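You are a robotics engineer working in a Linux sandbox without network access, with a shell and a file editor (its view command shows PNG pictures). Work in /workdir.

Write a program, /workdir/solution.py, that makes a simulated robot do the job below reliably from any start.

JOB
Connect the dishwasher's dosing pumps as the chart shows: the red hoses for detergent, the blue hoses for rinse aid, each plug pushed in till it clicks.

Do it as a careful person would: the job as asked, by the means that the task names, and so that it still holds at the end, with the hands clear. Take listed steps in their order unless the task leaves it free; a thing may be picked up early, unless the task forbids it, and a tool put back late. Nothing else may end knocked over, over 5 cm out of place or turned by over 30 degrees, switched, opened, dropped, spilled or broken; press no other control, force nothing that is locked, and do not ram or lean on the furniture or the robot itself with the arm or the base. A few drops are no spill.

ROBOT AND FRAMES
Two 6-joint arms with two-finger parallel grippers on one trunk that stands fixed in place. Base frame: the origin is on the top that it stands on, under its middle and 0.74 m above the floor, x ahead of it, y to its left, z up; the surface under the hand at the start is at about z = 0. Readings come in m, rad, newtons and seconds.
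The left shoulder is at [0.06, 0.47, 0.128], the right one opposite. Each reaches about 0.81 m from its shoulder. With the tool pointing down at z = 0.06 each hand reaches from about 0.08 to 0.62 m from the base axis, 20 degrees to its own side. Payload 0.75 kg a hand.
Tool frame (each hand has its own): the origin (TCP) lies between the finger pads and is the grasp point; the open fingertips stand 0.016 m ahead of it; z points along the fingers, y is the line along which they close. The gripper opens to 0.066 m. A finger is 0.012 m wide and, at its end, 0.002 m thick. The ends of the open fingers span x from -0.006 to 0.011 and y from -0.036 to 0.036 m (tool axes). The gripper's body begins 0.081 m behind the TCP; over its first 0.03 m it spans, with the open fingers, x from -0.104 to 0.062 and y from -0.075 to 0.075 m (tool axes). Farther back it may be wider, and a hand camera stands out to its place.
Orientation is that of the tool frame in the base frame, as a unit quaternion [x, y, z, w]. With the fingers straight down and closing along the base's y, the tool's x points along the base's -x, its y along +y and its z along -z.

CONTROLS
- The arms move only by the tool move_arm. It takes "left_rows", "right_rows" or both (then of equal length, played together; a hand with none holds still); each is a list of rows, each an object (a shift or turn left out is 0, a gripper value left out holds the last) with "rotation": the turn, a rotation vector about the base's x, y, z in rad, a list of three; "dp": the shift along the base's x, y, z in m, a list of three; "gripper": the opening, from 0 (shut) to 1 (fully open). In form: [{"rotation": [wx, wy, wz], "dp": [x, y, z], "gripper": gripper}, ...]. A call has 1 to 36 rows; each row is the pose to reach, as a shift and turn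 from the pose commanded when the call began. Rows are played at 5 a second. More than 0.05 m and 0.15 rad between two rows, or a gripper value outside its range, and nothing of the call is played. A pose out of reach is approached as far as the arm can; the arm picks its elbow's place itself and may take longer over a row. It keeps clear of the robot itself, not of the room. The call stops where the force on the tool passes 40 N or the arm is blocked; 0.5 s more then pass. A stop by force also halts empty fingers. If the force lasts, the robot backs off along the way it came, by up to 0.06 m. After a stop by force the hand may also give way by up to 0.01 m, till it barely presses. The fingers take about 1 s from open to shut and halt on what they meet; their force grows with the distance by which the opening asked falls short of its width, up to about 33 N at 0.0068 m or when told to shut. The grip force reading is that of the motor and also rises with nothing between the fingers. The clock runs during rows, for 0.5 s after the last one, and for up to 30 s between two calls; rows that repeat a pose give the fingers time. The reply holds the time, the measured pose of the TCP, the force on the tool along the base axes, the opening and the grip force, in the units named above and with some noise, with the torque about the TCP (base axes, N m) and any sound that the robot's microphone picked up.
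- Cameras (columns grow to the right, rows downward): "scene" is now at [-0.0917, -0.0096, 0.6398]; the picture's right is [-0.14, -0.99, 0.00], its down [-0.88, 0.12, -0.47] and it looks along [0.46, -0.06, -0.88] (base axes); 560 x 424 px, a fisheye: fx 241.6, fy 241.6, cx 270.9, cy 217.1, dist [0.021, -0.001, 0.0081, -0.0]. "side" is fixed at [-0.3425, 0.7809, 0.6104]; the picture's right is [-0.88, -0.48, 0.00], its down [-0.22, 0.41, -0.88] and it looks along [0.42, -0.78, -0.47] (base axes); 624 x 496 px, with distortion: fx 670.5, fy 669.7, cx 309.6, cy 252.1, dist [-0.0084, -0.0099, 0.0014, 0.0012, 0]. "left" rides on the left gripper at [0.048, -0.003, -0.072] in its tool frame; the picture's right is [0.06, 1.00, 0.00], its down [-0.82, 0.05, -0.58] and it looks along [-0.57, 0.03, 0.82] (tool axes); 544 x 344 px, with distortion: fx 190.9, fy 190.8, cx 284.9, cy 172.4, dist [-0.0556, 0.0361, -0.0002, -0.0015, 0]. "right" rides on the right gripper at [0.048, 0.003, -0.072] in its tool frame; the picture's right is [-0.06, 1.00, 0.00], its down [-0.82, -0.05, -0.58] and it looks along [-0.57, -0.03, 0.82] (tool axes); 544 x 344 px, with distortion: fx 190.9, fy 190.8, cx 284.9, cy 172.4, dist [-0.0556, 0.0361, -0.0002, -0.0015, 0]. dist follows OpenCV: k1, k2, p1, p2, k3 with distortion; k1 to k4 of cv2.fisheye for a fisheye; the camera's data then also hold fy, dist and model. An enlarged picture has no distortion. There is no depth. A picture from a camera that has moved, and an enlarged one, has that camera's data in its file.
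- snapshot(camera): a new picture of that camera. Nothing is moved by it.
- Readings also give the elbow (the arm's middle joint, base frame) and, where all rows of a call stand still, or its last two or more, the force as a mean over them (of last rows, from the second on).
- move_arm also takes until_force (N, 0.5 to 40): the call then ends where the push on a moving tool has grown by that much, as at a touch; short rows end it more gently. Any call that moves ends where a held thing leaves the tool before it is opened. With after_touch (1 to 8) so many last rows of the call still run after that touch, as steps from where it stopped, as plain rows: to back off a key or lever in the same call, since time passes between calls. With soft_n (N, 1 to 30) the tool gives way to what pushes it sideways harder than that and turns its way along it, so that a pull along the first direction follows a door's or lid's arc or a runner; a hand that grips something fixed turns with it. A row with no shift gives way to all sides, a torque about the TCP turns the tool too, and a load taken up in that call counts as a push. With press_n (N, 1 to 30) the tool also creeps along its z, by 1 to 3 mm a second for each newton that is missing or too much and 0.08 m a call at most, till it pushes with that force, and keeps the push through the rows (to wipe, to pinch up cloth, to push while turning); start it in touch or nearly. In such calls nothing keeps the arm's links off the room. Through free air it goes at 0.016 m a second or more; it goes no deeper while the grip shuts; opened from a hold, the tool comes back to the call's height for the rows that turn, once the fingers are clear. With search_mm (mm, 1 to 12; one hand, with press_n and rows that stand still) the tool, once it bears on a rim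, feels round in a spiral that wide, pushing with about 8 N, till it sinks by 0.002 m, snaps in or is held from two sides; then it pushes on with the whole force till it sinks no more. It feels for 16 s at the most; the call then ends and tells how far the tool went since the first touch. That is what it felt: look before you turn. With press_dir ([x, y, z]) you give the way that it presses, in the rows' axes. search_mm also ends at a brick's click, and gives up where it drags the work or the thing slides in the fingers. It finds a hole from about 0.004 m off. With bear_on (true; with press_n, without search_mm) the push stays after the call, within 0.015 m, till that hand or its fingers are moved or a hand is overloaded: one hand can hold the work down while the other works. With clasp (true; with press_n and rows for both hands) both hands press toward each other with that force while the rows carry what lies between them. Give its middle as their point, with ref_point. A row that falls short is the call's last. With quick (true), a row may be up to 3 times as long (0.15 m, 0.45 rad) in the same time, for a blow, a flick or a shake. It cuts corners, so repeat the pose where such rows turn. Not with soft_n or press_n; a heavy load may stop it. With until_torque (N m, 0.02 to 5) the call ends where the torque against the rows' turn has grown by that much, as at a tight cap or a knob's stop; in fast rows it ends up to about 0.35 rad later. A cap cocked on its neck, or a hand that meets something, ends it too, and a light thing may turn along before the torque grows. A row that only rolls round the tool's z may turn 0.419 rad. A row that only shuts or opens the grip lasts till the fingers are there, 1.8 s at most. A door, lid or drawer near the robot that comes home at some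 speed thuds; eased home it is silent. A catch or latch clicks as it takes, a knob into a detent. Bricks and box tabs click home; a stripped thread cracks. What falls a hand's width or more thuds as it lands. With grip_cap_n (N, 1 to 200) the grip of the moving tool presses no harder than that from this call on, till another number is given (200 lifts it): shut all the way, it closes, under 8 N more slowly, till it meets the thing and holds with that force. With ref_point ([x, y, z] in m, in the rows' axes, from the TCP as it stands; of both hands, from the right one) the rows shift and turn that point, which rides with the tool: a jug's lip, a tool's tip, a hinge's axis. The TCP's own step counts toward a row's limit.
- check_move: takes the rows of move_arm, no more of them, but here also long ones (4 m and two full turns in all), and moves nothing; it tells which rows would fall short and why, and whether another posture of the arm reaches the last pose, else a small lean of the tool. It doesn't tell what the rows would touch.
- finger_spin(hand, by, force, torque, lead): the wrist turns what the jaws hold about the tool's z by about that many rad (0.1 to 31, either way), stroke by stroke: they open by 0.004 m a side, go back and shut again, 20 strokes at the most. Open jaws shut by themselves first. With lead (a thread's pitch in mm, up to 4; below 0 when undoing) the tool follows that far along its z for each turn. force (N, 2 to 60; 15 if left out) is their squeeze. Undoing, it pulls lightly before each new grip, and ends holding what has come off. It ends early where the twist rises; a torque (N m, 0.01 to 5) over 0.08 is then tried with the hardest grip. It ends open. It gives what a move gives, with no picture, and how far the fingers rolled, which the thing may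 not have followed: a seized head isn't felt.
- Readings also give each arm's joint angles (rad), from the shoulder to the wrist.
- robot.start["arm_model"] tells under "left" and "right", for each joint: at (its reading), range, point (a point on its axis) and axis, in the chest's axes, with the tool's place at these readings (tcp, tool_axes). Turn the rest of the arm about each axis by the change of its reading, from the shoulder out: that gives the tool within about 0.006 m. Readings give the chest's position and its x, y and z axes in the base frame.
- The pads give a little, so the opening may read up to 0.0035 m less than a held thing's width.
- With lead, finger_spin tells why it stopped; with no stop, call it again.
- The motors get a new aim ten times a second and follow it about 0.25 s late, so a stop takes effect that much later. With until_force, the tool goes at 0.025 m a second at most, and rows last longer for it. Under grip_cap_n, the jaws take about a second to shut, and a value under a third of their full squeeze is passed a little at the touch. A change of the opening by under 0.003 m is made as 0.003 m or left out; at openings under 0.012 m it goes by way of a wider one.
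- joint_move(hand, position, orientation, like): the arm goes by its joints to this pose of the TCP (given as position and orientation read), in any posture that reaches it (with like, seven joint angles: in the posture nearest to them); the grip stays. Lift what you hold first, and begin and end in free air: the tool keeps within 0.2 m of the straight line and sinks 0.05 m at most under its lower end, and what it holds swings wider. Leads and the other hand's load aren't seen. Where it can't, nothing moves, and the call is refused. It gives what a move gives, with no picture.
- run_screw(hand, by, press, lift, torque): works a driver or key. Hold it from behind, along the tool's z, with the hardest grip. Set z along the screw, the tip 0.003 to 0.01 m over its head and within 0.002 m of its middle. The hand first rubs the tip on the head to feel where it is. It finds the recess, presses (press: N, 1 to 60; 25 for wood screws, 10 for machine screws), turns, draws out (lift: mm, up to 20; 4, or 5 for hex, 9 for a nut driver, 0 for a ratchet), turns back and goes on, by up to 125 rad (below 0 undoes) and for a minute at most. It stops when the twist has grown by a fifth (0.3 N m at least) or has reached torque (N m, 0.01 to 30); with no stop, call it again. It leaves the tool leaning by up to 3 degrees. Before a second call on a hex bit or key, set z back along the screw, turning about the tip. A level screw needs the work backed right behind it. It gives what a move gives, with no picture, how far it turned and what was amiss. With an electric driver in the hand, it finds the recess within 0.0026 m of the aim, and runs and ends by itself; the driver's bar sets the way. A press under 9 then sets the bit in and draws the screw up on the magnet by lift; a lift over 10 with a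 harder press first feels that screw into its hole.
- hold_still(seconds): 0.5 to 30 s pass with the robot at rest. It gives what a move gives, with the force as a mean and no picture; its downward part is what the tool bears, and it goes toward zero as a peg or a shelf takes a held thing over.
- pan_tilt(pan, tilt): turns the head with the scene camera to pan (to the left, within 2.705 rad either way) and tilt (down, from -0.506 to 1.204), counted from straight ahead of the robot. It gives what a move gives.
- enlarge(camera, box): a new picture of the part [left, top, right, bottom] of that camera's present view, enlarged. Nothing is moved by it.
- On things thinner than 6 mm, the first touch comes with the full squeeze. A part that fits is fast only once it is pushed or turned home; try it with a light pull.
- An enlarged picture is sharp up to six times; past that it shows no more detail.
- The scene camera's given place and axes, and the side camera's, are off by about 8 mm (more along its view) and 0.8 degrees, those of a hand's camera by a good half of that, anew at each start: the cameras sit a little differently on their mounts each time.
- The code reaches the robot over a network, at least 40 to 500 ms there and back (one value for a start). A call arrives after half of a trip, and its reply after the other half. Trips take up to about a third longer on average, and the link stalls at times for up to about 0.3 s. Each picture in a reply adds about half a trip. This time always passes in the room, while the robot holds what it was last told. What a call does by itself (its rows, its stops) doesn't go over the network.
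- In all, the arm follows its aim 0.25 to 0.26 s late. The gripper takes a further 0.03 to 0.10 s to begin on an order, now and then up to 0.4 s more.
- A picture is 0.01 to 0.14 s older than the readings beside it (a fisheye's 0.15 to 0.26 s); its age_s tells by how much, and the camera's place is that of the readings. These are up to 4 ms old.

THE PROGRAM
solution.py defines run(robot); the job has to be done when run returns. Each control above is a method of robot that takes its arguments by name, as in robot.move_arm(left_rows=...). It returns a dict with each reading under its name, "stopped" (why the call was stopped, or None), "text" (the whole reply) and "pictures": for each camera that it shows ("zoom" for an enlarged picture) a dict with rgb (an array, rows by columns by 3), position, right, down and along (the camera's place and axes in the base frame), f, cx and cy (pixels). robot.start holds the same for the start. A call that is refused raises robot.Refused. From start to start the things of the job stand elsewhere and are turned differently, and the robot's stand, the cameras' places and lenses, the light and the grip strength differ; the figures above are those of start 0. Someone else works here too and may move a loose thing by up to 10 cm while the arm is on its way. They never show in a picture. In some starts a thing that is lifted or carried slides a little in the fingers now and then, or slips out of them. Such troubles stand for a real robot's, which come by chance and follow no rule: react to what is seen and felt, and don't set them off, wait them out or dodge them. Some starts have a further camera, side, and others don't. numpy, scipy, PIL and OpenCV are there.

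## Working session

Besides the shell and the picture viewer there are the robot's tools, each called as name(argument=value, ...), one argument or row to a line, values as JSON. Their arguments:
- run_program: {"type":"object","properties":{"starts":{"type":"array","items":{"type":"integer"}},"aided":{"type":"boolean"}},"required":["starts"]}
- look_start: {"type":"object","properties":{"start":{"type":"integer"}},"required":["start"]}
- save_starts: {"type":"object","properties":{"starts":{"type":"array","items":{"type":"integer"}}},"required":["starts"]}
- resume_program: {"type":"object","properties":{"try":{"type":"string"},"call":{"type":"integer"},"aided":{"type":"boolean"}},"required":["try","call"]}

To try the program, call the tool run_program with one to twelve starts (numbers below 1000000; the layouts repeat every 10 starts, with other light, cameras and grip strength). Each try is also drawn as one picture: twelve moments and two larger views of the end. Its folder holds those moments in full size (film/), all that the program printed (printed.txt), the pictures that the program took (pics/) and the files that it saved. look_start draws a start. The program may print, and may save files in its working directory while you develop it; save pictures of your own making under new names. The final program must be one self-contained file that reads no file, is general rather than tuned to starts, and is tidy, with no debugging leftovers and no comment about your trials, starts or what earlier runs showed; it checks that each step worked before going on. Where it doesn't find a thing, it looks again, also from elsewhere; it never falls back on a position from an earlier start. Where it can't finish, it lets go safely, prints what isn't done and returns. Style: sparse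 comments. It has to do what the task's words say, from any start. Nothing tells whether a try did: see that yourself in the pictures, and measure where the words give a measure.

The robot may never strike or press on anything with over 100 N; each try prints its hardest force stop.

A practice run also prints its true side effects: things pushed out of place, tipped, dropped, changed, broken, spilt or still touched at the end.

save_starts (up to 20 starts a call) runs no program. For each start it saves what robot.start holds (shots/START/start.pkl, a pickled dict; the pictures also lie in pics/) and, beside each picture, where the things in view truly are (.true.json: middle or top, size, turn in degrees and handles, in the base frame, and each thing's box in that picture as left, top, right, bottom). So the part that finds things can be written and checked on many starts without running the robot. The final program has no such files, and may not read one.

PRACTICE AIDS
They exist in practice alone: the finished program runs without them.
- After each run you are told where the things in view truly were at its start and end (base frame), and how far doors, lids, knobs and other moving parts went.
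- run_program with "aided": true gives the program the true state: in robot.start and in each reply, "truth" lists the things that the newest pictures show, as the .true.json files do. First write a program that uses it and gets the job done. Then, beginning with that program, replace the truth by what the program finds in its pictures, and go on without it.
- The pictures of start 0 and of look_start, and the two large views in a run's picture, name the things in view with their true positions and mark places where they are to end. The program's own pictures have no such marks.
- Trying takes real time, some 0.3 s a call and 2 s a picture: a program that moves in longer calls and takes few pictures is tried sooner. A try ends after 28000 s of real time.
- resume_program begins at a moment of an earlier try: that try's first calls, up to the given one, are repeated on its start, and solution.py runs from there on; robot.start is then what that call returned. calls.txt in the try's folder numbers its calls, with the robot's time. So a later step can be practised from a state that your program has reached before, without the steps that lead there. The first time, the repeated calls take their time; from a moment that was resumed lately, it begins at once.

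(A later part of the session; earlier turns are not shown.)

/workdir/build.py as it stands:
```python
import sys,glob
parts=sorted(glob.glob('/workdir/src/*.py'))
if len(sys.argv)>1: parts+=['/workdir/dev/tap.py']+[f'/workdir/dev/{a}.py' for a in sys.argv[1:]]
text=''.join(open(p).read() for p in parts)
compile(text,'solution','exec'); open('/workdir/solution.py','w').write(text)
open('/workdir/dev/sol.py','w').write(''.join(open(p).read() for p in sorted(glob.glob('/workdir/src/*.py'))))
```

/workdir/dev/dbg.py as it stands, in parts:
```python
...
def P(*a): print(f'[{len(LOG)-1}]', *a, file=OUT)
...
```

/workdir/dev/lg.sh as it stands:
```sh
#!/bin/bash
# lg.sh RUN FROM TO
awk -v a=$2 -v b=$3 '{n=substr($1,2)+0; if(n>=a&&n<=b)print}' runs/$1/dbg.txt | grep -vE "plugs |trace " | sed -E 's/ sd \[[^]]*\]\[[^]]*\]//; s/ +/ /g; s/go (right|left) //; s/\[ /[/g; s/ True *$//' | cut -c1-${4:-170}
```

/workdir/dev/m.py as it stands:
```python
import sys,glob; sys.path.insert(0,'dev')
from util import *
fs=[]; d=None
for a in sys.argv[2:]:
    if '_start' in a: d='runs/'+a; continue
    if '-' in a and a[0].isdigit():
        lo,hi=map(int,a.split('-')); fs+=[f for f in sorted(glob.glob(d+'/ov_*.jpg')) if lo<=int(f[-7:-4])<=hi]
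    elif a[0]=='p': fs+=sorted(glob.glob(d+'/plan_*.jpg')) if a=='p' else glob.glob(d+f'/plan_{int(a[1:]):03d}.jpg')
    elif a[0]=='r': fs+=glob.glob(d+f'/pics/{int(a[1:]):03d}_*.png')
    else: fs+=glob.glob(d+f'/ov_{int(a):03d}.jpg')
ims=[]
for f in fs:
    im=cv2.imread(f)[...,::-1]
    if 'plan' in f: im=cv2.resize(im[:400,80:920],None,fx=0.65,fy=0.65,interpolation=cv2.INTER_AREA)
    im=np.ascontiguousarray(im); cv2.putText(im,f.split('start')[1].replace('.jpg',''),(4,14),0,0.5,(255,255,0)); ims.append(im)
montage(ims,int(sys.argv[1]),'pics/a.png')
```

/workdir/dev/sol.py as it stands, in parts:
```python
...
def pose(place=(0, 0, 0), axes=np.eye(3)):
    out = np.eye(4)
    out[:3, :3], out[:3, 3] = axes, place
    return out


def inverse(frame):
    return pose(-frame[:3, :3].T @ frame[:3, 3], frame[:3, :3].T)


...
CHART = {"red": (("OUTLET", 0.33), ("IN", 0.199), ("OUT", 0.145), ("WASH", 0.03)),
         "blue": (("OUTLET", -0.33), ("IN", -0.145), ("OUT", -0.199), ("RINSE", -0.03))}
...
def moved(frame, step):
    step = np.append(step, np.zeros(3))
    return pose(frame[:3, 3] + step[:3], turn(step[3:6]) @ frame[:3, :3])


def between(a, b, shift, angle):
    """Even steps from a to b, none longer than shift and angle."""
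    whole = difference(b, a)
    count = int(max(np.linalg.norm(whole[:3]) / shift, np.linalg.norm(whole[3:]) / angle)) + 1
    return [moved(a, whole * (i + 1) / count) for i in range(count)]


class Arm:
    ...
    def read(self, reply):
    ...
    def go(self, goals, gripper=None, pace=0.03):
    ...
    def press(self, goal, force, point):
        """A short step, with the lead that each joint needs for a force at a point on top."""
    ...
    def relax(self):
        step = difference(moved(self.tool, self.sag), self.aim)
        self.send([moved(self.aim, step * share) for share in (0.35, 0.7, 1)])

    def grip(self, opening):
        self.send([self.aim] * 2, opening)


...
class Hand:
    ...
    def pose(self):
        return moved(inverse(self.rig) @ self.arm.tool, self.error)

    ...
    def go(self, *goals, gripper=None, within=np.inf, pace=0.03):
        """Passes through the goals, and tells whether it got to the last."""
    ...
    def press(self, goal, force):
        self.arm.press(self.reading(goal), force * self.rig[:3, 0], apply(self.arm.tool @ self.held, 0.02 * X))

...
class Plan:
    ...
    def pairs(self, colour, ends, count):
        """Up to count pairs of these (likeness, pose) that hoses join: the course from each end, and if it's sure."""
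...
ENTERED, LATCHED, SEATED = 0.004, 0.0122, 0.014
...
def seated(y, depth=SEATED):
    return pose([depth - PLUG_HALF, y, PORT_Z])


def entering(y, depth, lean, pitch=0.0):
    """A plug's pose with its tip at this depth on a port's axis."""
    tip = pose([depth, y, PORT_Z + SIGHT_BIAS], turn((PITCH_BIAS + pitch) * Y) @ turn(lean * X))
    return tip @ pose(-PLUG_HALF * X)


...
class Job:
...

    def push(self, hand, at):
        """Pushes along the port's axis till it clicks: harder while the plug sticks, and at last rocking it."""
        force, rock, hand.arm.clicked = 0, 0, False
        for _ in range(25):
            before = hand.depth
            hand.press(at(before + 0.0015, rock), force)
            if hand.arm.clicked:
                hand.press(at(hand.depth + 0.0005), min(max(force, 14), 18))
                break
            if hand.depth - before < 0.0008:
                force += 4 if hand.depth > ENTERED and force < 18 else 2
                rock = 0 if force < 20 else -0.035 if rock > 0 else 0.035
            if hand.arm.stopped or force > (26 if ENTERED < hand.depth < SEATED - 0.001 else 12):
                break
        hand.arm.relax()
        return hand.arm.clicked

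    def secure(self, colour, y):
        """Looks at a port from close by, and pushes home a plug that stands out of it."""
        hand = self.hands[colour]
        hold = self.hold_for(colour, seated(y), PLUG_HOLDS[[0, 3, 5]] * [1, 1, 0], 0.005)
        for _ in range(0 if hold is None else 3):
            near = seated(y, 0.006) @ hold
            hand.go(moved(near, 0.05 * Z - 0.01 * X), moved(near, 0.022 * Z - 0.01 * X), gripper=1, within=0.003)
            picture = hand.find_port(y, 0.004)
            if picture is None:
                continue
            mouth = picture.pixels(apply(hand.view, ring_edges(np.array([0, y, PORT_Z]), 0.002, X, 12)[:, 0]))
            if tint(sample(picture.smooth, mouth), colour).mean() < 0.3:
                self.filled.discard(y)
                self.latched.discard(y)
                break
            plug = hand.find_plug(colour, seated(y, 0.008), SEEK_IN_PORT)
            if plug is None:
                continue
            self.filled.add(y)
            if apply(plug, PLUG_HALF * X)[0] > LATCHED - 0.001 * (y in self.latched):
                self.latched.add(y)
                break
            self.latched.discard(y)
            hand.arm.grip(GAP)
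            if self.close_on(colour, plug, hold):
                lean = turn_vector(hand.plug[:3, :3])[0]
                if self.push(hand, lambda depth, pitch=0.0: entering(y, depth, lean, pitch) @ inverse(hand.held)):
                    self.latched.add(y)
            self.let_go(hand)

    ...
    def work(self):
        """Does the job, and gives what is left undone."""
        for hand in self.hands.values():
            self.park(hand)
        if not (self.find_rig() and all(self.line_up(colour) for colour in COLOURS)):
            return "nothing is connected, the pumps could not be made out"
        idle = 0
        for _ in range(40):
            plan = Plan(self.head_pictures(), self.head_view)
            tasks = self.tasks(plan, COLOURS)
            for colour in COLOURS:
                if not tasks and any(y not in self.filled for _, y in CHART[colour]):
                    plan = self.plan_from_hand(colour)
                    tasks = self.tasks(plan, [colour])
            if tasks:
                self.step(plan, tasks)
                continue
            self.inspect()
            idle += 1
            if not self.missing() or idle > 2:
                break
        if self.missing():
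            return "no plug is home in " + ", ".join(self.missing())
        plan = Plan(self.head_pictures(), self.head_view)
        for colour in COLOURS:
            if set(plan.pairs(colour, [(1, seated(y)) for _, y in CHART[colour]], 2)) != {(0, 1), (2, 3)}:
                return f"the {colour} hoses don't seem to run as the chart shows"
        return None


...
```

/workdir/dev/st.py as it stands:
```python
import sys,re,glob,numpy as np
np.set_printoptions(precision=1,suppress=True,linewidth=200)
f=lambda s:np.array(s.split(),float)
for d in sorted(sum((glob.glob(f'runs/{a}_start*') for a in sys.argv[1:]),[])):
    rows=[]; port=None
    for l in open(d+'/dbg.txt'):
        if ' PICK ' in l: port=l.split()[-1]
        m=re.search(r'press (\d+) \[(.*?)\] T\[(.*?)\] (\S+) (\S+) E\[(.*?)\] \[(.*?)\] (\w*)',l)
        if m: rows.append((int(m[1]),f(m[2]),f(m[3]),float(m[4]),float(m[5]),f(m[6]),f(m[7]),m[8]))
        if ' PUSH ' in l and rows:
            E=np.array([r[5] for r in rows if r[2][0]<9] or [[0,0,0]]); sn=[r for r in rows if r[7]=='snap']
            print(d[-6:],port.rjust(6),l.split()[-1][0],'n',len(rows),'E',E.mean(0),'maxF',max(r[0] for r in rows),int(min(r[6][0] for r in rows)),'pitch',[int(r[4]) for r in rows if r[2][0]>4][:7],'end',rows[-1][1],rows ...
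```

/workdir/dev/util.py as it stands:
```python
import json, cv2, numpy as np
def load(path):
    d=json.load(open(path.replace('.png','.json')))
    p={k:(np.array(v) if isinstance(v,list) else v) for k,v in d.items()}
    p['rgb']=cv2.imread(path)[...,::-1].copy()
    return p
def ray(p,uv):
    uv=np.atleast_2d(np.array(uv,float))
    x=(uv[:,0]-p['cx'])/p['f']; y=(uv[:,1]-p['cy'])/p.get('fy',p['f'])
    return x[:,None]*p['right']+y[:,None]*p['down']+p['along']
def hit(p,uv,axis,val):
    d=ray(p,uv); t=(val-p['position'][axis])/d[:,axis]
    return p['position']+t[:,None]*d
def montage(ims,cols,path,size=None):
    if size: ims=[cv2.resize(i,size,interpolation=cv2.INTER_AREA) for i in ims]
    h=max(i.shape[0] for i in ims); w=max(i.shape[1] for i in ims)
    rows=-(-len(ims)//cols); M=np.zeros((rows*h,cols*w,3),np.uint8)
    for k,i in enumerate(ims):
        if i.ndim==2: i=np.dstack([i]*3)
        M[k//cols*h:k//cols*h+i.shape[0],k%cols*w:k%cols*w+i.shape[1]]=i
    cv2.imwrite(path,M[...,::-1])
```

```bash
cd /workdir && dev/lg.sh 025_start42 180 212 150; echo; dev/lg.sh 025_start48 119 126 190; dev/lg.sh 025_start48 360 372 190; echo; dev/lg.sh 025_start41 338 351 150; grep "trace" runs/025_start42/dbg.txt | tail -10
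```

```text
[180] press 0 [0.8 -0.1 0.1] T[0. 0. 0.] 1 0 E[0.8 -0.1 0.5] [-8.6 -7.5 0.6] 
[181] press 0 [2.3 -0.2 -0.3] T[1. -1. 0.] 1 0 E[1.3 0.8 0.1] [-8.6 -7.4 2.6] 
[182] press 0 [3.2 0.2 0.4] T[2. 0. 0.] 1 0 E[1.2 0.3 0.6] [-5.1 -7.5 -0.4] 
[183] press 0 [3.9 0.3 0.1] T[3. 0. 0.] 1 0 E[0.9 0.3 0.4] [-9.4 -5.9 3.7] 
[184] press 2 [4.7 0.2 -0.2] T[4. 0. 0.] 1 0 E[0.7 0.2 0.2] [-12.8 -12.2 2.9] 
[185] press 6 [6.7 0. 0.1] T[6. 0. 0.] 1 0 E[0.7 -0. 0.4] [-10.1 -5.8 -0.7] 
[186] press 6 [9.1 0.2 0.1] T[8. 0. 0.] 1 0 E[1.1 0.3 0.3] [-11.6 -12.1 3.8] 
[187] press 6 [10. 0.2 0.1] T[9. 0. 0.] 1 0 E[1. 0.2 0.4] [-17.2 -4.9 0.3] 
[188] press 6 [10.5 0.3 0. ] T[10. 0. 0.] 1 0 E[0.5 0.2 0.4] [-20.2 -6.8 3.4] 
[189] press 10 [11. 0. -0.4] T[10. 0. 0.] 1 0 E[1. 0.1 -0. ] [-21.1 -11.1 2.6] 
[190] press 14 [13. -0. 0.3] T[12. 0. 0.] 1 0 E[1. 0. 0.6] [-12.1 -0.4 -6.5] 
[191] PUSH False
[191] INSERT False
[193] [-34.1 -329.8 82.8] miss [-0.3 1.2 -1.3] F [2.3 -0.7 -11.1] True tip [-1.4 1.4 29.7]
[194] reaches True [-19.7 -330. 52.6][
[194] HOLD [0. -35. 0.]
[195] [-37.7 -330. 74.6] miss [1.6 -0.1 2.4] F [-1.6 3.5 8.4]
[196] rig True [13.4 -10.9 0.2 12.8 -4.3 -39.7] (share 0.64 n 75) 
[197] plug [-13.1 -329.4 40.4][0.1 0.7 -0.9]truth [0.288, -0.31, 0.04] 0.0 90 (share 0.64 n 199)
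[199] [-22.6 -329.3 59.1] miss [-0.6 -1.1 -0.6] F [-6.5 -5.8 0.3]
[200] plug [-12.5 -329. 40.6][0.3 0.5 -0.9]truth [0.288, -0.31, 0.04] 0.0 90 (share 0.34 n 108)
[201] [-22.1 -328.9 53.3] miss [0.4 -0.5 0.2] F [-1. 3.7 7.8]
[203] plug [-12.6 -329.2 40.7][0.4 0.3 -0.6]truth [0.288, -0.31, 0.04] 0.0 90 (share 0.26 n 84)
[203] grip True 0.0136 [-7.9 -0.1 -4.7] [0.2 -0.3 0.4] 0.26
[204] press 0 [11.7 0.4 -0.1] T[12. 0. 0.] 0 0 E[-0.3 0.6 0.1] [0.7 9.5 -2.7] 
[205] press 4 [11.7 0.4 0.1] T[12. 0. 0.] 0 0 E[-0.3 0.7 0.2] [-9.5 -0.5 -5.4] 
[206] press 8 [12.6 0.5 0.2] T[13. 0. 0.] 0 0 E[-0.4 0.7 0.5] [-12.8 -3.2 -6.9] snap 
[207] press 14 [13.5 0.9 0.6] T[14. 0. 0.] 0 0 E[-0.5 1.1 0.7] [-10.1 6.2 -5.2] 
[208] PUSH
[210] [-34.2 -328.7 84.2] miss [0.3 0.8 -0.7] F [2.2 -1. -11.4] True tip [-0.4 1.8 30.9]
[211] [-37.7 -330. 74.6] miss [-1.8 -0.8 0.1] F [2.1 2. 7.8]
[212] rig True [13.7 -11. 0.4 12.9 1.1 -40.6] (share 0.63 n 70) 

[119] plug [-77.8 313.1 6.3][-0.1 -0.1 28. ]truth [0.22, 0.335, 0.007] 29.0 90 (share 0.77 n 242)
[119] grip True 0.0136 [-7.4 -0.1 -5.4] [0. 0. 0.5] 0.77
[119] PICK True [-76. 316. 7.4][0. 0. 30.] 0.33
[120] reaches True [-57. 329.9 52.8][0. 
[121] [-57. 329.9 52.8] miss [-0.6 -2.3 0.5] F [2.3 0.3 1.6] False stopped in row 12 (left hand): the held thing left the tool; the commanded pose is now the measured one tip [-24.6 -2.5 1. 
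[121] INSERT False
[123] [-72.6 328.2 83.6] miss [0.3 -0.2 -0.7] F [2.9 -3.1 -10.1] True tip [-39.4 -2.1 30.1]
[124] [-85.7 448.5 300. ] miss [-0.9 2.1 1.8] F [-5.8 -1.8 -9.9]
[126] TASKS [(0.15, 0.0, 'r', '[-40. 249.]', 0.199, True), (0.15, 0.0, 'r', '[-28. 82.]', 0.03, True), (0.15, 0.0, 'r', '[-41. 153.]', 0.145, True), (0.15, 0.0, 'r', '[-43. 333.]', 0.33, Tru
[361] plug [-101.3 -326.7 8.1][4. -1.4 -54.1]truth [0.202, -0.307, 0.008] -53.0 90 (share 0.66 n 228)
[361] grip True 0.0136 [-7.4 -0.2 -6.2] [1.6 -0.1 -0.4] 0.66
[361] PICK True [-97. -330. 7.4][0. 0. -54.] -0.33
[362] reaches True [-57. -329.7 52. ][
[363] [-57. -329.7 52. ] miss [-1.3 -1.6 -0.3] F [-1.8 2. 7.1] True tip [-25.4 -1.3 -0.2]
[364] plug None (share 0.34 n 106)
[364] grip False 0.0136 [-7.4 -0.2 -6.2] [1.6 -0.1 -0.4] 0.34
[364] INSERT False
[365] [-107. -319.7 27.6] miss [1.5 1.6 1.1] F [-0.5 1. 7.8] True tip [-85.7 -14.8 -22.3]
[366] [-107. -319.7 21.6] miss [2.7 -0.1 2.5] F [1.8 6.2 15.3] True tip [-84.4 -16.3 -27.3]
[367] [-107. -319.7 24.9] miss [1.3 -0.2 -0.5] F [5.8 8.1 -3.9] True tip [-85.9 -16.4 -27.1]
[369] [-115.9 -309.5 54.6] miss [-0.2 -1.1 -1.3] F [1.1 0.1 -9.3] True tip [-96.6 -7.3 1.6]
[370] [-85.6 -491.5 300. ] miss [-0.9 1.8 0.9] F [-4.9 0.9 -10.3]
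[372] TASKS [(-3.0, 0.0, 'b', '[-95. -331.]', -0.33, True)]

[338] press 0 [2.8 0.1 -0.2] T[2. 0. -1.] 0 2 E[0.8 0.1 1.1] [-9.3 -13.3 3.4] 
[339] press 0 [2.9 0.1 -0.3] T[2. 0. -1.] 0 2 E[0.9 0.1 0.9] [-17.8 -10. 6.5] 
[340] press 2 [4.2 -0.1 -0.1] T[4. 0. -1.] 0 2 E[0.2 -0.1 1.1] [-11.7 -9.1 0.9] 
[341] press 2 [4.8 0. -0.2] T[5. 0. -1.] 0 2 E[-0.2 0.1 1.1] [-13.3 -5.6 4.6] 
[342] press 6 [7.2 -0. -0.3] T[7. 0. -1.] 0 2 E[0.2 -0.1 1. ] [-11.5 -8.6 0.8] 
[343] press 6 [7.9 -0. -0.1] T[7. 0. -1.] 0 2 E[0.9 0.1 1.2] [-12.1 -4. -3.9] 
[344] press 10 [9.6 -0.2 -0.1] T[9. 0. -1.] 0 2 E[0.6 -0.2 1.1] [-18.9 -10.8 2.8] 
[345] press 10 [10.5 -0.6 -0.3] T[10. 0. -1.] 0 2 E[0.5 -0.5 0.9] [-25.3 -10.2 4.5] 
[346] press 10 [11. -0.6 -0.2] T[10. 0. -1.] 0 2 E[1. -0.5 1.1] [-22.1 -7.4 -0.5] 
[347] press 14 [13.1 -0.3 -0. ] T[12. 0. -1.] 0 2 E[1.1 -0.3 1.2] [-17.4 -10.1 -5.9] 
[348] PUSH
[348] INSERT
[350] [-33.7 -330.2 83.6] miss [0.4 0.1 -1.2] F [3.1 -0.5 -11.5] True tip [-0.2 0. 29.6]
[351] [-106.5 -480.5 300. ] miss [-0.6 1.7 2.8] F [-5.2 0.6 -12.6]
[455] trace [673, 9, 59, 1265]
[455] trace [9, 653, 763, 1934]
[455] trace [2239, 773, 476, 9]
[455] trace [1594, 61, 8, 469]
[455] trace pairs {(0, 1): True, (2, 3): True}
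[455] trace [754, 7, 8, 590]
[455] trace [7, 358, 219, 6]
[455] trace [8, 218, 352, 8]
[455] trace [811, 6, 7, 586]
[455] trace pairs {(0, 2): False, (1, 3): False}
```

```bash
cd /workdir && python3 dev/st.py 025 | sed -E 's/ +/ /g' | awk '{print}' | grep -E " F n|maxF 2[4-9]|13\.0$|12\.0$" | cut -c1-140;  python3 dev/st.py 025 | grep -o "maxF [0-9]*" | sort | uniq -c
```

```text
tart40 0.33 F n 9 E [ 1.2 0.6 -0.8] maxF 12 -24 pitch [] end [ 1.4 -2.1 -0.2] 0.0
tart41 -0.33 T n 13 E [0.6 0.1 1.1] maxF 14 -25 pitch [2, 2, 2, 2, 2, 2, 2] end [13.1 -0.3 -0. ] 12.0
tart42 -0.33 F n 12 E [0.9 0.3 0.3] maxF 14 -21 pitch [0, 0, 0, 0, 0, 0] end [13. -0. 0.3] 12.0
tart42 0.199 T n 14 E [ 1.1 -0.3 -0.5] maxF 14 -20 pitch [-1, -1, -1, -1, -1, -1, -1] end [14.6 -0.1 0.1] 13.0
tart42 0.145 F n 14 E [ 1.1 -0.4 -0.6] maxF 20 -22 pitch [-1, -1, -1, -1, -1, -1, -3] end [13.2 -0.9 0.2] 12.0
tart45 0.33 T n 15 E [0.4 0.4 2.2] maxF 20 -30 pitch [1, 2, 1, 2, 3, 3, 3] end [13.4 1.3 1.2] 12.0
tart48 0.199 F n 8 E [ 0.4 0.2 -0.3] maxF 12 -18 pitch [] end [ 0.3 -1.2 1.5] 0.0
tart48 -0.33 F n 11 E [0.6 0.1 0.3] maxF 12 -17 pitch [] end [ 3.1 0.1 -1.1] 3.0
tart49 -0.33 F n 15 E [1.2 0.4 0.6] maxF 14 -20 pitch [0, 0, 0, 0, 0, 0, 0] end [13.1 0.1 0.3] 12.0
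tart49 0.199 F n 15 E [1.1 0.3 0.2] maxF 20 -20 pitch [-1, -1, -1, -1, -3] end [13.2 1. -0.2] 12.0
tart49 0.199 T n 5 E [0. 0. 0.] maxF 14 -9 pitch [0, 0, 0, 0, 0] end [13.2 -0.1 -1. ] 13.0
      3 maxF 12
     11 maxF 14
     10 maxF 16
     13 maxF 18
     32 maxF 20
      2 maxF 22
```

```bash
cd /workdir && python3 dev/m.py 3 025_start48 361 364 p352 p372 376-392; grep -h "grip" runs/025_*/dbg.txt runs/024_*/dbg.txt | awk '{print $NF}' | sort -n | head -30 | tr '\n' ' '
```

```text
0.22 0.25 0.26 0.26 0.26 0.27 0.29 0.30 0.30 0.31 0.32 0.32 0.33 0.34 0.41 0.48 0.51 0.53 0.55 0.56 0.56 0.57 0.57 0.57 0.57 0.57 0.58 0.58 0.58 0.59 
```

View /workdir/pics/a.png

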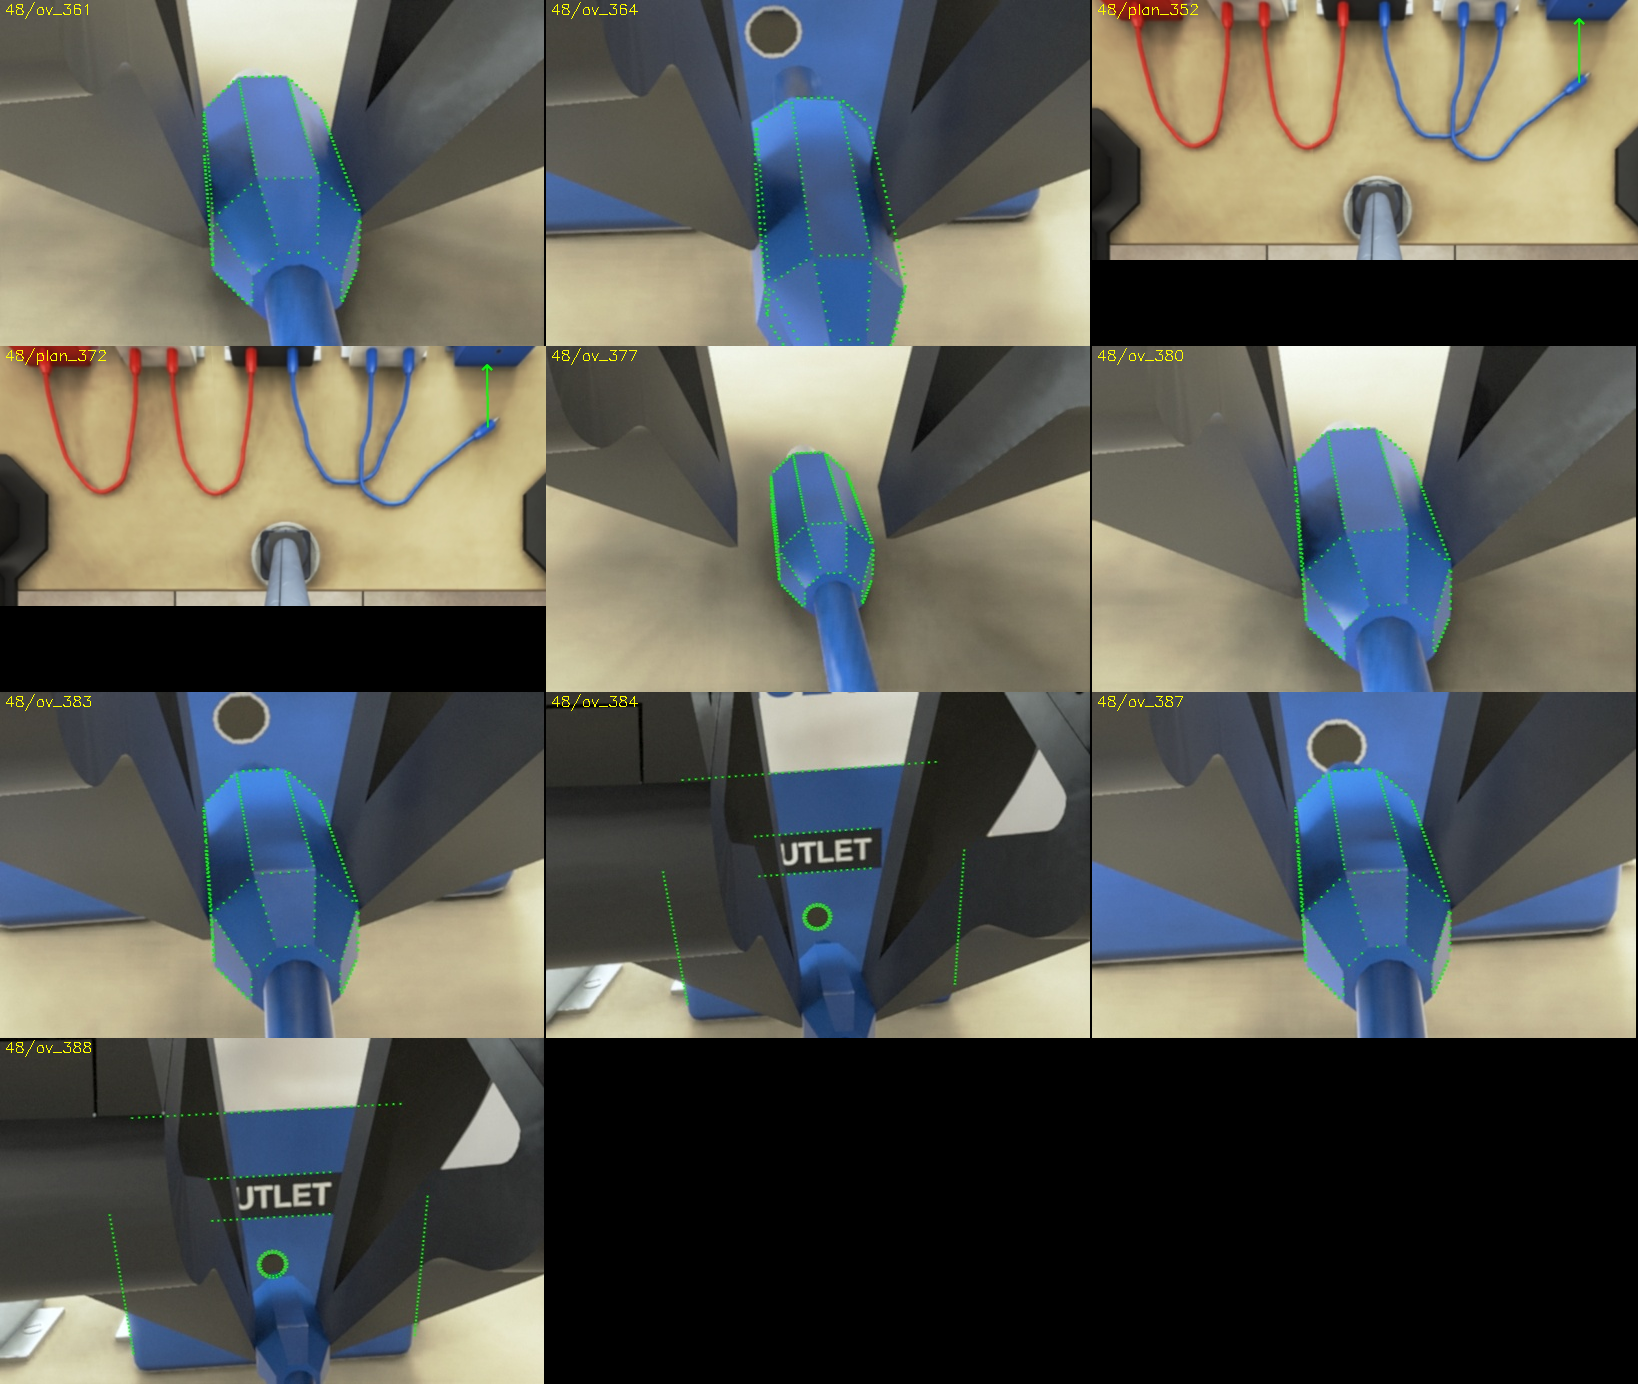

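```bash
cd /workdir && python3 - <<'EOF'
p='src/f_job.py'; s=open(p).read()
a=s.index('    def push('); b=s.index('    def secure(')
s=s[:a]+'''    def push(self, hand, at):
        """Pushes along the port's axis till it clicks: harder while the plug sticks, and at last rocking it."""
        force, rock, hand.arm.clicked = 0, 0, False
        for _ in range(25):
            before = hand.depth
            hand.press(at(before + 0.0015, rock), force)
            if hand.depth - before < 0.0008:
                force += 4 if hand.depth > ENTERED and force < 18 else 2
                rock = 0 if force < 20 else -0.035 if rock > 0 else 0.035
            if hand.arm.clicked or hand.arm.stopped or force > (26 if hand.depth > ENTERED else 12):
                break
        if not hand.arm.clicked:
            hand.arm.relax()
        if hand.arm.clicked:
            for force in (14, 17):
                hand.press(at(hand.depth + 0.0003), force)
            hand.arm.relax()
        return hand.arm.clicked

'''+s[b:]
s=s.replace('''            if set(plan.pairs(colour, [(1, seated(y)) for _, y in CHART[colour]], 2)) != {(0, 1), (2, 3)}:
''','''            pairs = plan.pairs(colour, [(1, seated(y)) for _, y in CHART[colour]], 2)
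            if any(sure and pair not in ((0, 1), (2, 3)) for pair, (_, _, sure) in pairs.items()):
''')
open(p,'w').write(s)
EOF
cat > dev/drop.py <<'EOF'

import random
_insert = Job.insert; DROPS = {}
def insert(self, colour, y):
    hand = self.hands[colour]
    rnd = random.Random(int(1e4 * abs(y + 1) + 1e5 * abs(self.robot.start['left_wrist_force'][0] + self.robot.start['right_wrist_force'][1] * 7 + self.robot.start['left_position'][0])) + DROPS.get(y, 0))
    DROPS[y] = DROPS.get(y, 0) + 1
    if DROPS[y] == 1 and rnd.random() < 0.75:
        at = lambda d: entering(y, d, 0) @ inverse(hand.held)
        lifted = moved(hand.pose, [min(0, at(-0.024)[0, 3] - hand.pose[0, 3]), 0, 0.06])
        way = [lifted] + between(lifted, moved(at(-0.024), 0.03 * Z), 0.02, 0.3) + [at(-0.024)]
        hand.go(*way[:rnd.randint(max(1, len(way) // 2), len(way))], pace=0.02)
        hand.arm.grip(0.5); hand.go(moved(hand.pose, 0.03 * Z)); hand.arm.grip(0)
        P('DROPPED', y); SHORT.append('D')
        return False
    return _insert(self, colour, y)
Job.insert = insert
EOF
python3 build.py dbg drop; cp dev/sol.py dev/sol026.py
```

```text
(no output)
```

run_program(
  starts=[50,51,53,54,55,57,58,59],
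  aided=true,
)

```text
start 50: the program ran to its end; ended at 1102 s after 593 calls; force stops 0; side effects: none; picture: runs/026_start50/film.png
truly, at the start (base frame, m): red hose middle [0.1, 0.283, 0.004]; red hose plug middle [0.201, 0.345, 0.007], turned -76.0 degrees; red hose plug middle [0.218, 0.275, 0.007], turned -76.0 degrees; red hose middle [0.081, 0.16, 0.004]; red hose plug middle [0.199, 0.17, 0.007], turned -103.0 degrees; red hose plug middle [0.183, 0.1, 0.007], turned -103.0 degrees; blue hose middle [0.122, -0.278, 0.004]; blue hose plug middle [0.24, -0.293, 0.007], turned -115.0 degrees; blue hose plug middle [0.209, -0.359, 0.007], turned -115.0 degrees; blue hose middle [0.134, 0.043, 0.004]; blue hose plug middle [0.25, 0.071, 0.007], turned -94.0 degrees; blue hose plug middle [0.244, -0.001, 0.007], turned -94.0 degrees
truly, at the end (base frame, m): red hose middle [0.176, 0.325, 0.015]; red hose plug middle [0.29, 0.35, 0.04], turned -90.0 degrees; red hose plug middle [0.288, 0.295, 0.008], turned -87.0 degrees; red hose middle [0.179, 0.108, 0.024]; red hose plug middle [0.29, 0.165, 0.04], turned -90.0 degrees; red hose plug middle [0.29, 0.05, 0.04], turned -90.0 degrees; blue hose middle [0.185, -0.218, 0.02]; blue hose plug middle [0.29, -0.125, 0.04], turned -89.0 degrees; blue hose plug middle [0.29, -0.309, 0.04], turned -92.0 degrees; blue hose middle [0.182, -0.097, 0.025]; blue hose plug middle [0.289, -0.01, 0.04], turned -89.0 degrees; blue hose plug middle [0.29, -0.179, 0.04], turned -91.0 degrees
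Not done: no plug is home in red IN
|28:~0.33D|52:~0.33+|101:0.199D|120:draw0.199|123:draw0.199|126:draw0.199|129:draw0.199|132:0.03D|152:0.145D|173:0.145+|217:draw0.03|229:0.03+|269:~-0.33+|313:-0.145D|332:-0.145+|372:-0.199D|393:-0.03+|436:-0.199 NOPICK|443:-0.199 NOPICK|450:draw-0.199|462:-0.199 NOPICK|469:-0.199 NOPICK|476:draw0.199|479:draw-0.199|490:-0.199 NOPICK|497:-0.199 NOPICK|504:draw0.199|507:draw0.199|510:draw0.199|513:draw-0.199|527:-0.199+|568:draw0.199|571:draw0.199|574:draw0.199|577:draw0.199|580:draw0.199|583:draw0.199|586:draw0.199|589:draw0.199|592:draw0.199

start 51: the program ran to its end; ended at 999 s after 495 calls; force stops 0; side effects: none; picture: runs/026_start51/film.png
truly, at the start (base frame, m): red hose middle [0.086, 0.285, 0.004]; red hose plug middle [0.184, 0.352, 0.007], turned -73.0 degrees; red hose plug middle [0.205, 0.283, 0.007], turned -73.0 degrees; red hose middle [0.084, 0.116, 0.004]; red hose plug middle [0.197, 0.154, 0.007], turned -89.0 degrees; red hose plug middle [0.198, 0.082, 0.007], turned -89.0 degrees; blue hose middle [0.129, -0.284, 0.004]; blue hose plug middle [0.242, -0.247, 0.007], turned -90.0 degrees; blue hose plug middle [0.243, -0.319, 0.007], turned -90.0 degrees; blue hose middle [0.09, -0.118, 0.004]; blue hose plug middle [0.171, -0.031, 0.007], turned -60.0 degrees; blue hose plug middle [0.207, -0.094, 0.007], turned -60.0 degrees
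truly, at the end (base frame, m): red hose middle [0.18, 0.285, 0.022]; red hose plug middle [0.29, 0.35, 0.04], turned -90.0 degrees; red hose plug middle [0.29, 0.219, 0.04], turned -90.0 degrees; red hose middle [0.186, 0.123, 0.016]; red hose plug middle [0.289, 0.165, 0.04], turned -89.0 degrees; red hose plug middle [0.305, 0.12, 0.008], turned -74.0 degrees; blue hose middle [0.175, -0.167, 0.014]; blue hose plug middle [0.29, -0.125, 0.04], turned -90.0 degrees; blue hose plug middle [0.284, -0.227, 0.008], turned -100.0 degrees; blue hose middle [0.183, -0.094, 0.023]; blue hose plug middle [0.29, -0.01, 0.04], turned -89.0 degrees; blue hose plug middle [0.29, -0.179, 0.04], turned -90.0 degrees
Not done: no plug is home in red WASH, blue OUTLET
|28:0.145+|69:0.03D|88:draw0.03|101:-0.199D|120:-0.199+|163:-0.03D|182:-0.03+|224:~0.33D|246:0.199D|263:0.199+|302:0.33+|343:-0.145D|360:-0.145+|402:-0.33D|419:draw-0.33|422:draw-0.33|425:draw-0.33|428:draw-0.33|431:draw-0.33|434:draw-0.33|437:draw-0.33|440:draw-0.33|443:draw-0.33|446:draw-0.33|449:draw-0.33|452:draw-0.33|455:draw-0.33|458:draw-0.33|461:draw-0.33|464:draw-0.33|467:draw-0.33|470:draw-0.33|473:draw-0.33|476:draw-0.33|479:draw-0.33|482:draw-0.33|485:draw-0.33|488:draw-0.33|491:draw-0.33|494:draw-0.33

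start 53: the program ran to its end; ended at 789 s after 594 calls; force stops 0; side effects: none; picture: runs/026_start53/film.png
truly, at the start (base frame, m): red hose middle [0.05, 0.284, 0.004]; red hose plug middle [0.168, 0.277, 0.007], turned -110.0 degrees; red hose plug middle [0.143, 0.21, 0.007], turned -110.0 degrees; red hose middle [0.097, 0.172, 0.004]; red hose plug middle [0.215, 0.162, 0.007], turned -113.0 degrees; red hose plug middle [0.187, 0.095, 0.007], turned -113.0 degrees; blue hose middle [0.046, -0.292, 0.004]; blue hose plug middle [0.159, -0.255, 0.007], turned -90.0 degrees; blue hose plug middle [0.159, -0.327, 0.007], turned -90.0 degrees; blue hose middle [0.135, -0.101, 0.004]; blue hose plug middle [0.252, -0.126, 0.007], turned -120.0 degrees; blue hose plug middle [0.216, -0.188, 0.007], turned -120.0 degrees
truly, at the end (base frame, m): red hose middle [0.18, 0.285, 0.022]; red hose plug middle [0.29, 0.35, 0.04], turned -90.0 degrees; red hose plug middle [0.29, 0.219, 0.04], turned -90.0 degrees; red hose middle [0.179, 0.108, 0.022]; red hose plug middle [0.29, 0.165, 0.04], turned -90.0 degrees; red hose plug middle [0.29, 0.05, 0.04], turned -90.0 degrees; blue hose middle [0.184, -0.218, 0.027]; blue hose plug middle [0.29, -0.125, 0.04], turned -89.0 degrees; blue hose plug middle [0.29, -0.31, 0.04], turned -91.0 degrees; blue hose middle [0.183, -0.093, 0.023]; blue hose plug middle [0.29, -0.01, 0.04], turned -90.0 degrees; blue hose plug middle [0.289, -0.179, 0.039], turned -92.0 degrees
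All eight plugs are clicked in as the chart shows.
|28:0.03D|47:0.145D|68:0.03+|110:0.145+|153:0.199D|171:0.199+|211:0.33D|229:0.33+|270:-0.199D|290:-0.03D|309:-0.03m+|372:-0.199+|417:-0.145D|439:-0.33m+|498:-0.145+|541:........

start 54: the program ran to its end; ended at 982 s after 577 calls; force stops 0; side effects: none; picture: runs/026_start54/film.png
truly, at the start (base frame, m): red hose middle [0.005, 0.281, 0.004]; red hose plug middle [0.124, 0.274, 0.007], turned -111.0 degrees; red hose plug middle [0.098, 0.207, 0.007], turned -111.0 degrees; red hose middle [0.1, 0.099, 0.004]; red hose plug middle [0.214, 0.067, 0.007], turned -123.0 degrees; red hose plug middle [0.175, 0.007, 0.007], turned -123.0 degrees; blue hose middle [0.059, -0.285, 0.004]; blue hose plug middle [0.173, -0.253, 0.007], turned -92.0 degrees; blue hose plug middle [0.171, -0.324, 0.007], turned -92.0 degrees; blue hose middle [0.136, -0.059, 0.004]; blue hose plug middle [0.254, -0.045, 0.007], turned -101.0 degrees; blue hose plug middle [0.24, -0.116, 0.007], turned -101.0 degrees
truly, at the end (base frame, m): red hose middle [0.18, 0.285, 0.022]; red hose plug middle [0.29, 0.35, 0.04], turned -90.0 degrees; red hose plug middle [0.29, 0.219, 0.04], turned -90.0 degrees; red hose middle [0.179, 0.107, 0.022]; red hose plug middle [0.29, 0.165, 0.04], turned -90.0 degrees; red hose plug middle [0.29, 0.05, 0.04], turned -90.0 degrees; blue hose middle [0.184, -0.217, 0.025]; blue hose plug middle [0.29, -0.125, 0.04], turned -90.0 degrees; blue hose plug middle [0.29, -0.31, 0.04], turned -91.0 degrees; blue hose middle [0.184, -0.094, 0.021]; blue hose plug middle [0.29, -0.01, 0.04], turned -90.0 degrees; blue hose plug middle [0.29, -0.179, 0.04], turned -90.0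 degrees
All eight plugs are clicked in as the chart shows.
|28:-0.03D|48:~0.33+|89:~0.199D|112:0.199m+|175:-0.03+|224:-0.199D|243:-0.199+|287:0.03+|335:0.145D|357:0.145+|401:-0.145D|421:-0.33D|442:-0.33+|485:-0.145+|526:........

start 55: the program ran to its end; ended at 697 s after 524 calls; force stops 0; side effects: none; picture: runs/026_start55/film.png
truly, at the start (base frame, m): red hose middle [0.128, 0.206, 0.004]; red hose plug middle [0.225, 0.274, 0.007], turned -73.0 degrees; red hose plug middle [0.247, 0.205, 0.007], turned -73.0 degrees; red hose middle [0.143, 0.081, 0.004]; red hose plug middle [0.26, 0.105, 0.007], turned -96.0 degrees; red hose plug middle [0.252, 0.033, 0.007], turned -96.0 degrees; blue hose middle [0.053, -0.204, 0.006]; blue hose plug middle [0.158, -0.24, 0.01], turned 84.0 degrees; blue hose plug middle [0.143, -0.26, 0.01], turned 42.0 degrees; blue hose middle [0.141, -0.073, 0.004]; blue hose plug middle [0.249, -0.016, 0.007], turned -77.0 degrees; blue hose plug middle [0.254, -0.084, 0.007], turned -76.0 degrees
truly, at the end (base frame, m): red hose middle [0.18, 0.284, 0.022]; red hose plug middle [0.29, 0.35, 0.04], turned -90.0 degrees; red hose plug middle [0.29, 0.219, 0.04], turned -90.0 degrees; red hose middle [0.179, 0.107, 0.022]; red hose plug middle [0.29, 0.165, 0.04], turned -90.0 degrees; red hose plug middle [0.29, 0.05, 0.04], turned -90.0 degrees; blue hose middle [0.19, -0.221, 0.039]; blue hose plug middle [0.29, -0.125, 0.04], turned 90.0 degrees; blue hose plug middle [0.29, -0.31, 0.04], turned -88.0 degrees; blue hose middle [0.183, -0.094, 0.022]; blue hose plug middle [0.29, -0.01, 0.04], turned -90.0 degrees; blue hose plug middle [0.29, -0.179, 0.04], turned -91.0 degrees
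All eight plugs are clicked in as the chart shows.
|28:0.199D|47:0.33D|64:0.33+|106:0.199+|144:0.03D|166:0.145+|207:0.03+|250:-0.03D|269:-0.199+|310:-0.03+|351:draw-0.145|363:-0.145D|383:-0.145+|427:-0.33+|471:........

start 57: the program ran to its end; ended at 1462 s after 843 calls; force stops 2, the hardest at 56 N; side effects: none; picture: runs/026_start57/film.png
truly, at the start (base frame, m): red hose middle [0.124, 0.293, 0.004]; red hose plug middle [0.208, 0.377, 0.007], turned -62.0 degrees; red hose plug middle [0.241, 0.313, 0.007], turned -62.0 degrees; red hose middle [0.151, 0.112, 0.004]; red hose plug middle [0.269, 0.118, 0.007], turned -105.0 degrees; red hose plug middle [0.251, 0.049, 0.007], turned -105.0 degrees; blue hose middle [0.06, -0.273, 0.004]; blue hose plug middle [0.175, -0.241, 0.007], turned -92.0 degrees; blue hose plug middle [0.172, -0.313, 0.007], turned -92.0 degrees; blue hose middle [0.112, -0.095, 0.004]; blue hose plug middle [0.23, -0.102, 0.007], turned -111.0 degrees; blue hose plug middle [0.204, -0.169, 0.007], turned -111.0 degrees
truly, at the end (base frame, m): red hose middle [0.18, 0.285, 0.023]; red hose plug middle [0.29, 0.35, 0.04], turned -89.0 degrees; red hose plug middle [0.29, 0.219, 0.04], turned -90.0 degrees; red hose middle [0.179, 0.107, 0.022]; red hose plug middle [0.29, 0.165, 0.04], turned -90.0 degrees; red hose plug middle [0.29, 0.05, 0.04], turned -90.0 degrees; blue hose middle [0.185, -0.218, 0.023]; blue hose plug middle [0.29, -0.125, 0.04], turned -90.0 degrees; blue hose plug middle [0.29, -0.31, 0.04], turned -90.0 degrees; blue hose middle [0.185, -0.107, 0.023]; blue hose plug middle [0.289, -0.01, 0.04], turned -89.0 degrees; blue hose plug middle [0.29, -0.179, 0.04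], turned -92.0 degrees
All eight plugs are clicked in as the chart shows.
|28:0.03D|48:0.145D|67:-0.199D|86:-0.03D|106:-0.03+|152:-0.199+|200:-0.145D|218:-0.33D|239:~0.33D|264:0.199+|308:~0.33+|355:-0.145+|397:draw-0.33|411:draw-0.33|425:draw-0.33|439:draw-0.33|453:draw-0.33|464:draw-0.33|476:draw-0.33|487:draw-0.33|501:draw-0.33|515:draw-0.33|527:draw-0.33|538:draw-0.33|549:draw-0.33|562:0.03+|608:0.145+|652:draw-0.33|662:-0.33+|700:...... s-0.199!.|748:-0.199+|791:........

start 58: the program ran to its end; ended at 840 s after 497 calls; force stops 0; side effects: none; picture: runs/026_start58/film.png
truly, at the start (base frame, m): red hose middle [0.138, 0.248, 0.004]; red hose plug middle [0.221, 0.333, 0.007], turned -62.0 degrees; red hose plug middle [0.255, 0.27, 0.007], turned -62.0 degrees; red hose middle [0.153, 0.115, 0.004]; red hose plug middle [0.257, 0.172, 0.007], turned -79.0 degrees; red hose plug middle [0.271, 0.101, 0.007], turned -79.0 degrees; blue hose middle [0.098, -0.284, 0.004]; blue hose plug middle [0.216, -0.272, 0.007], turned -102.0 degrees; blue hose plug middle [0.201, -0.343, 0.007], turned -102.0 degrees; blue hose middle [0.075, -0.117, 0.004]; blue hose plug middle [0.183, -0.068, 0.007], turned -83.0 degrees; blue hose plug middle [0.191, -0.14, 0.007], turned -83.0 degrees
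truly, at the end (base frame, m): red hose middle [0.18, 0.284, 0.022]; red hose plug middle [0.29, 0.35, 0.04], turned -90.0 degrees; red hose plug middle [0.29, 0.219, 0.04], turned -90.0 degrees; red hose middle [0.179, 0.107, 0.022]; red hose plug middle [0.29, 0.165, 0.04], turned -90.0 degrees; red hose plug middle [0.29, 0.05, 0.04], turned -90.0 degrees; blue hose middle [0.184, -0.217, 0.025]; blue hose plug middle [0.29, -0.125, 0.04], turned -89.0 degrees; blue hose plug middle [0.29, -0.31, 0.04], turned -90.0 degrees; blue hose middle [0.183, -0.095, 0.021]; blue hose plug middle [0.29, -0.01, 0.04], turned -90.0 degrees; blue hose plug middle [0.29, -0.179, 0.04], turned -90.0 degrees
All eight plugs are clicked in as the chart shows.
|28:-0.199D|47:-0.03+|91:-0.199+|131:0.33D|149:0.199+|188:0.33+|226:0.145D|246:0.03D|266:0.03+|308:0.145+|350:-0.145+|389:-0.33D|407:-0.33+|448:........

start 59: the program ran to its end; ended at 812 s after 503 calls; force stops 0; side effects: none; picture: runs/026_start59/film.png
truly, at the start (base frame, m): red hose middle [-0.023, 0.198, 0.004]; red hose plug middle [0.067, 0.284, 0.007], turned -62.0 degrees; red hose plug middle [0.095, 0.202, 0.008], turned -66.0 degrees; red hose middle [0.117, 0.205, 0.004]; red hose plug middle [0.236, 0.208, 0.007], turned -106.0 degrees; red hose plug middle [0.216, 0.139, 0.007], turned -106.0 degrees; blue hose middle [0.075, -0.23, 0.004]; blue hose plug middle [0.187, -0.19, 0.007], turned -88.0 degrees; blue hose plug middle [0.189, -0.262, 0.007], turned -88.0 degrees; blue hose middle [0.135, -0.072, 0.004]; blue hose plug middle [0.236, -0.009, 0.007], turned -76.0 degrees; blue hose plug middle [0.254, -0.079, 0.007], turned -76.0 degrees
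truly, at the end (base frame, m): red hose middle [0.18, 0.284, 0.022]; red hose plug middle [0.29, 0.35, 0.04], turned -90.0 degrees; red hose plug middle [0.29, 0.219, 0.04], turned -90.0 degrees; red hose middle [0.179, 0.108, 0.022]; red hose plug middle [0.29, 0.165, 0.04], turned -90.0 degrees; red hose plug middle [0.29, 0.05, 0.04], turned -90.0 degrees; blue hose middle [0.185, -0.217, 0.022]; blue hose plug middle [0.29, -0.125, 0.04], turned -90.0 degrees; blue hose plug middle [0.29, -0.31, 0.04], turned -90.0 degrees; blue hose middle [0.176, -0.14, 0.014]; blue hose plug middle [0.285, -0.086, 0.008], turned -82.0 degrees; blue hose plug middle [0.29, -0.179, 0.04], turned -91.0 degrees
Not done: no plug is home in blue RINSE
|28:-0.145D|45:-0.33+|85:-0.145+|130:-0.199D|149:-0.199+|188:-0.03D|208:draw-0.03|211:draw-0.03|214:draw-0.03|217:0.03+|261:0.145+|302:0.33D|321:0.199D|342:0.33+|388:0.199+|430:draw-0.03|433:draw-0.03|436:draw-0.03|439:draw-0.03|442:draw-0.03|445:draw-0.03|448:draw-0.03|451:draw-0.03|454:draw-0.03|457:draw-0.03|460:draw-0.03|463:draw-0.03|466:draw-0.03|469:draw-0.03|472:draw-0.03|475:draw-0.03|478:draw-0.03|481:draw-0.03|484:draw-0.03|487:draw-0.03|490:draw-0.03|493:draw-0.03|496:draw-0.03|499:draw-0.03|502:draw-0.03
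```

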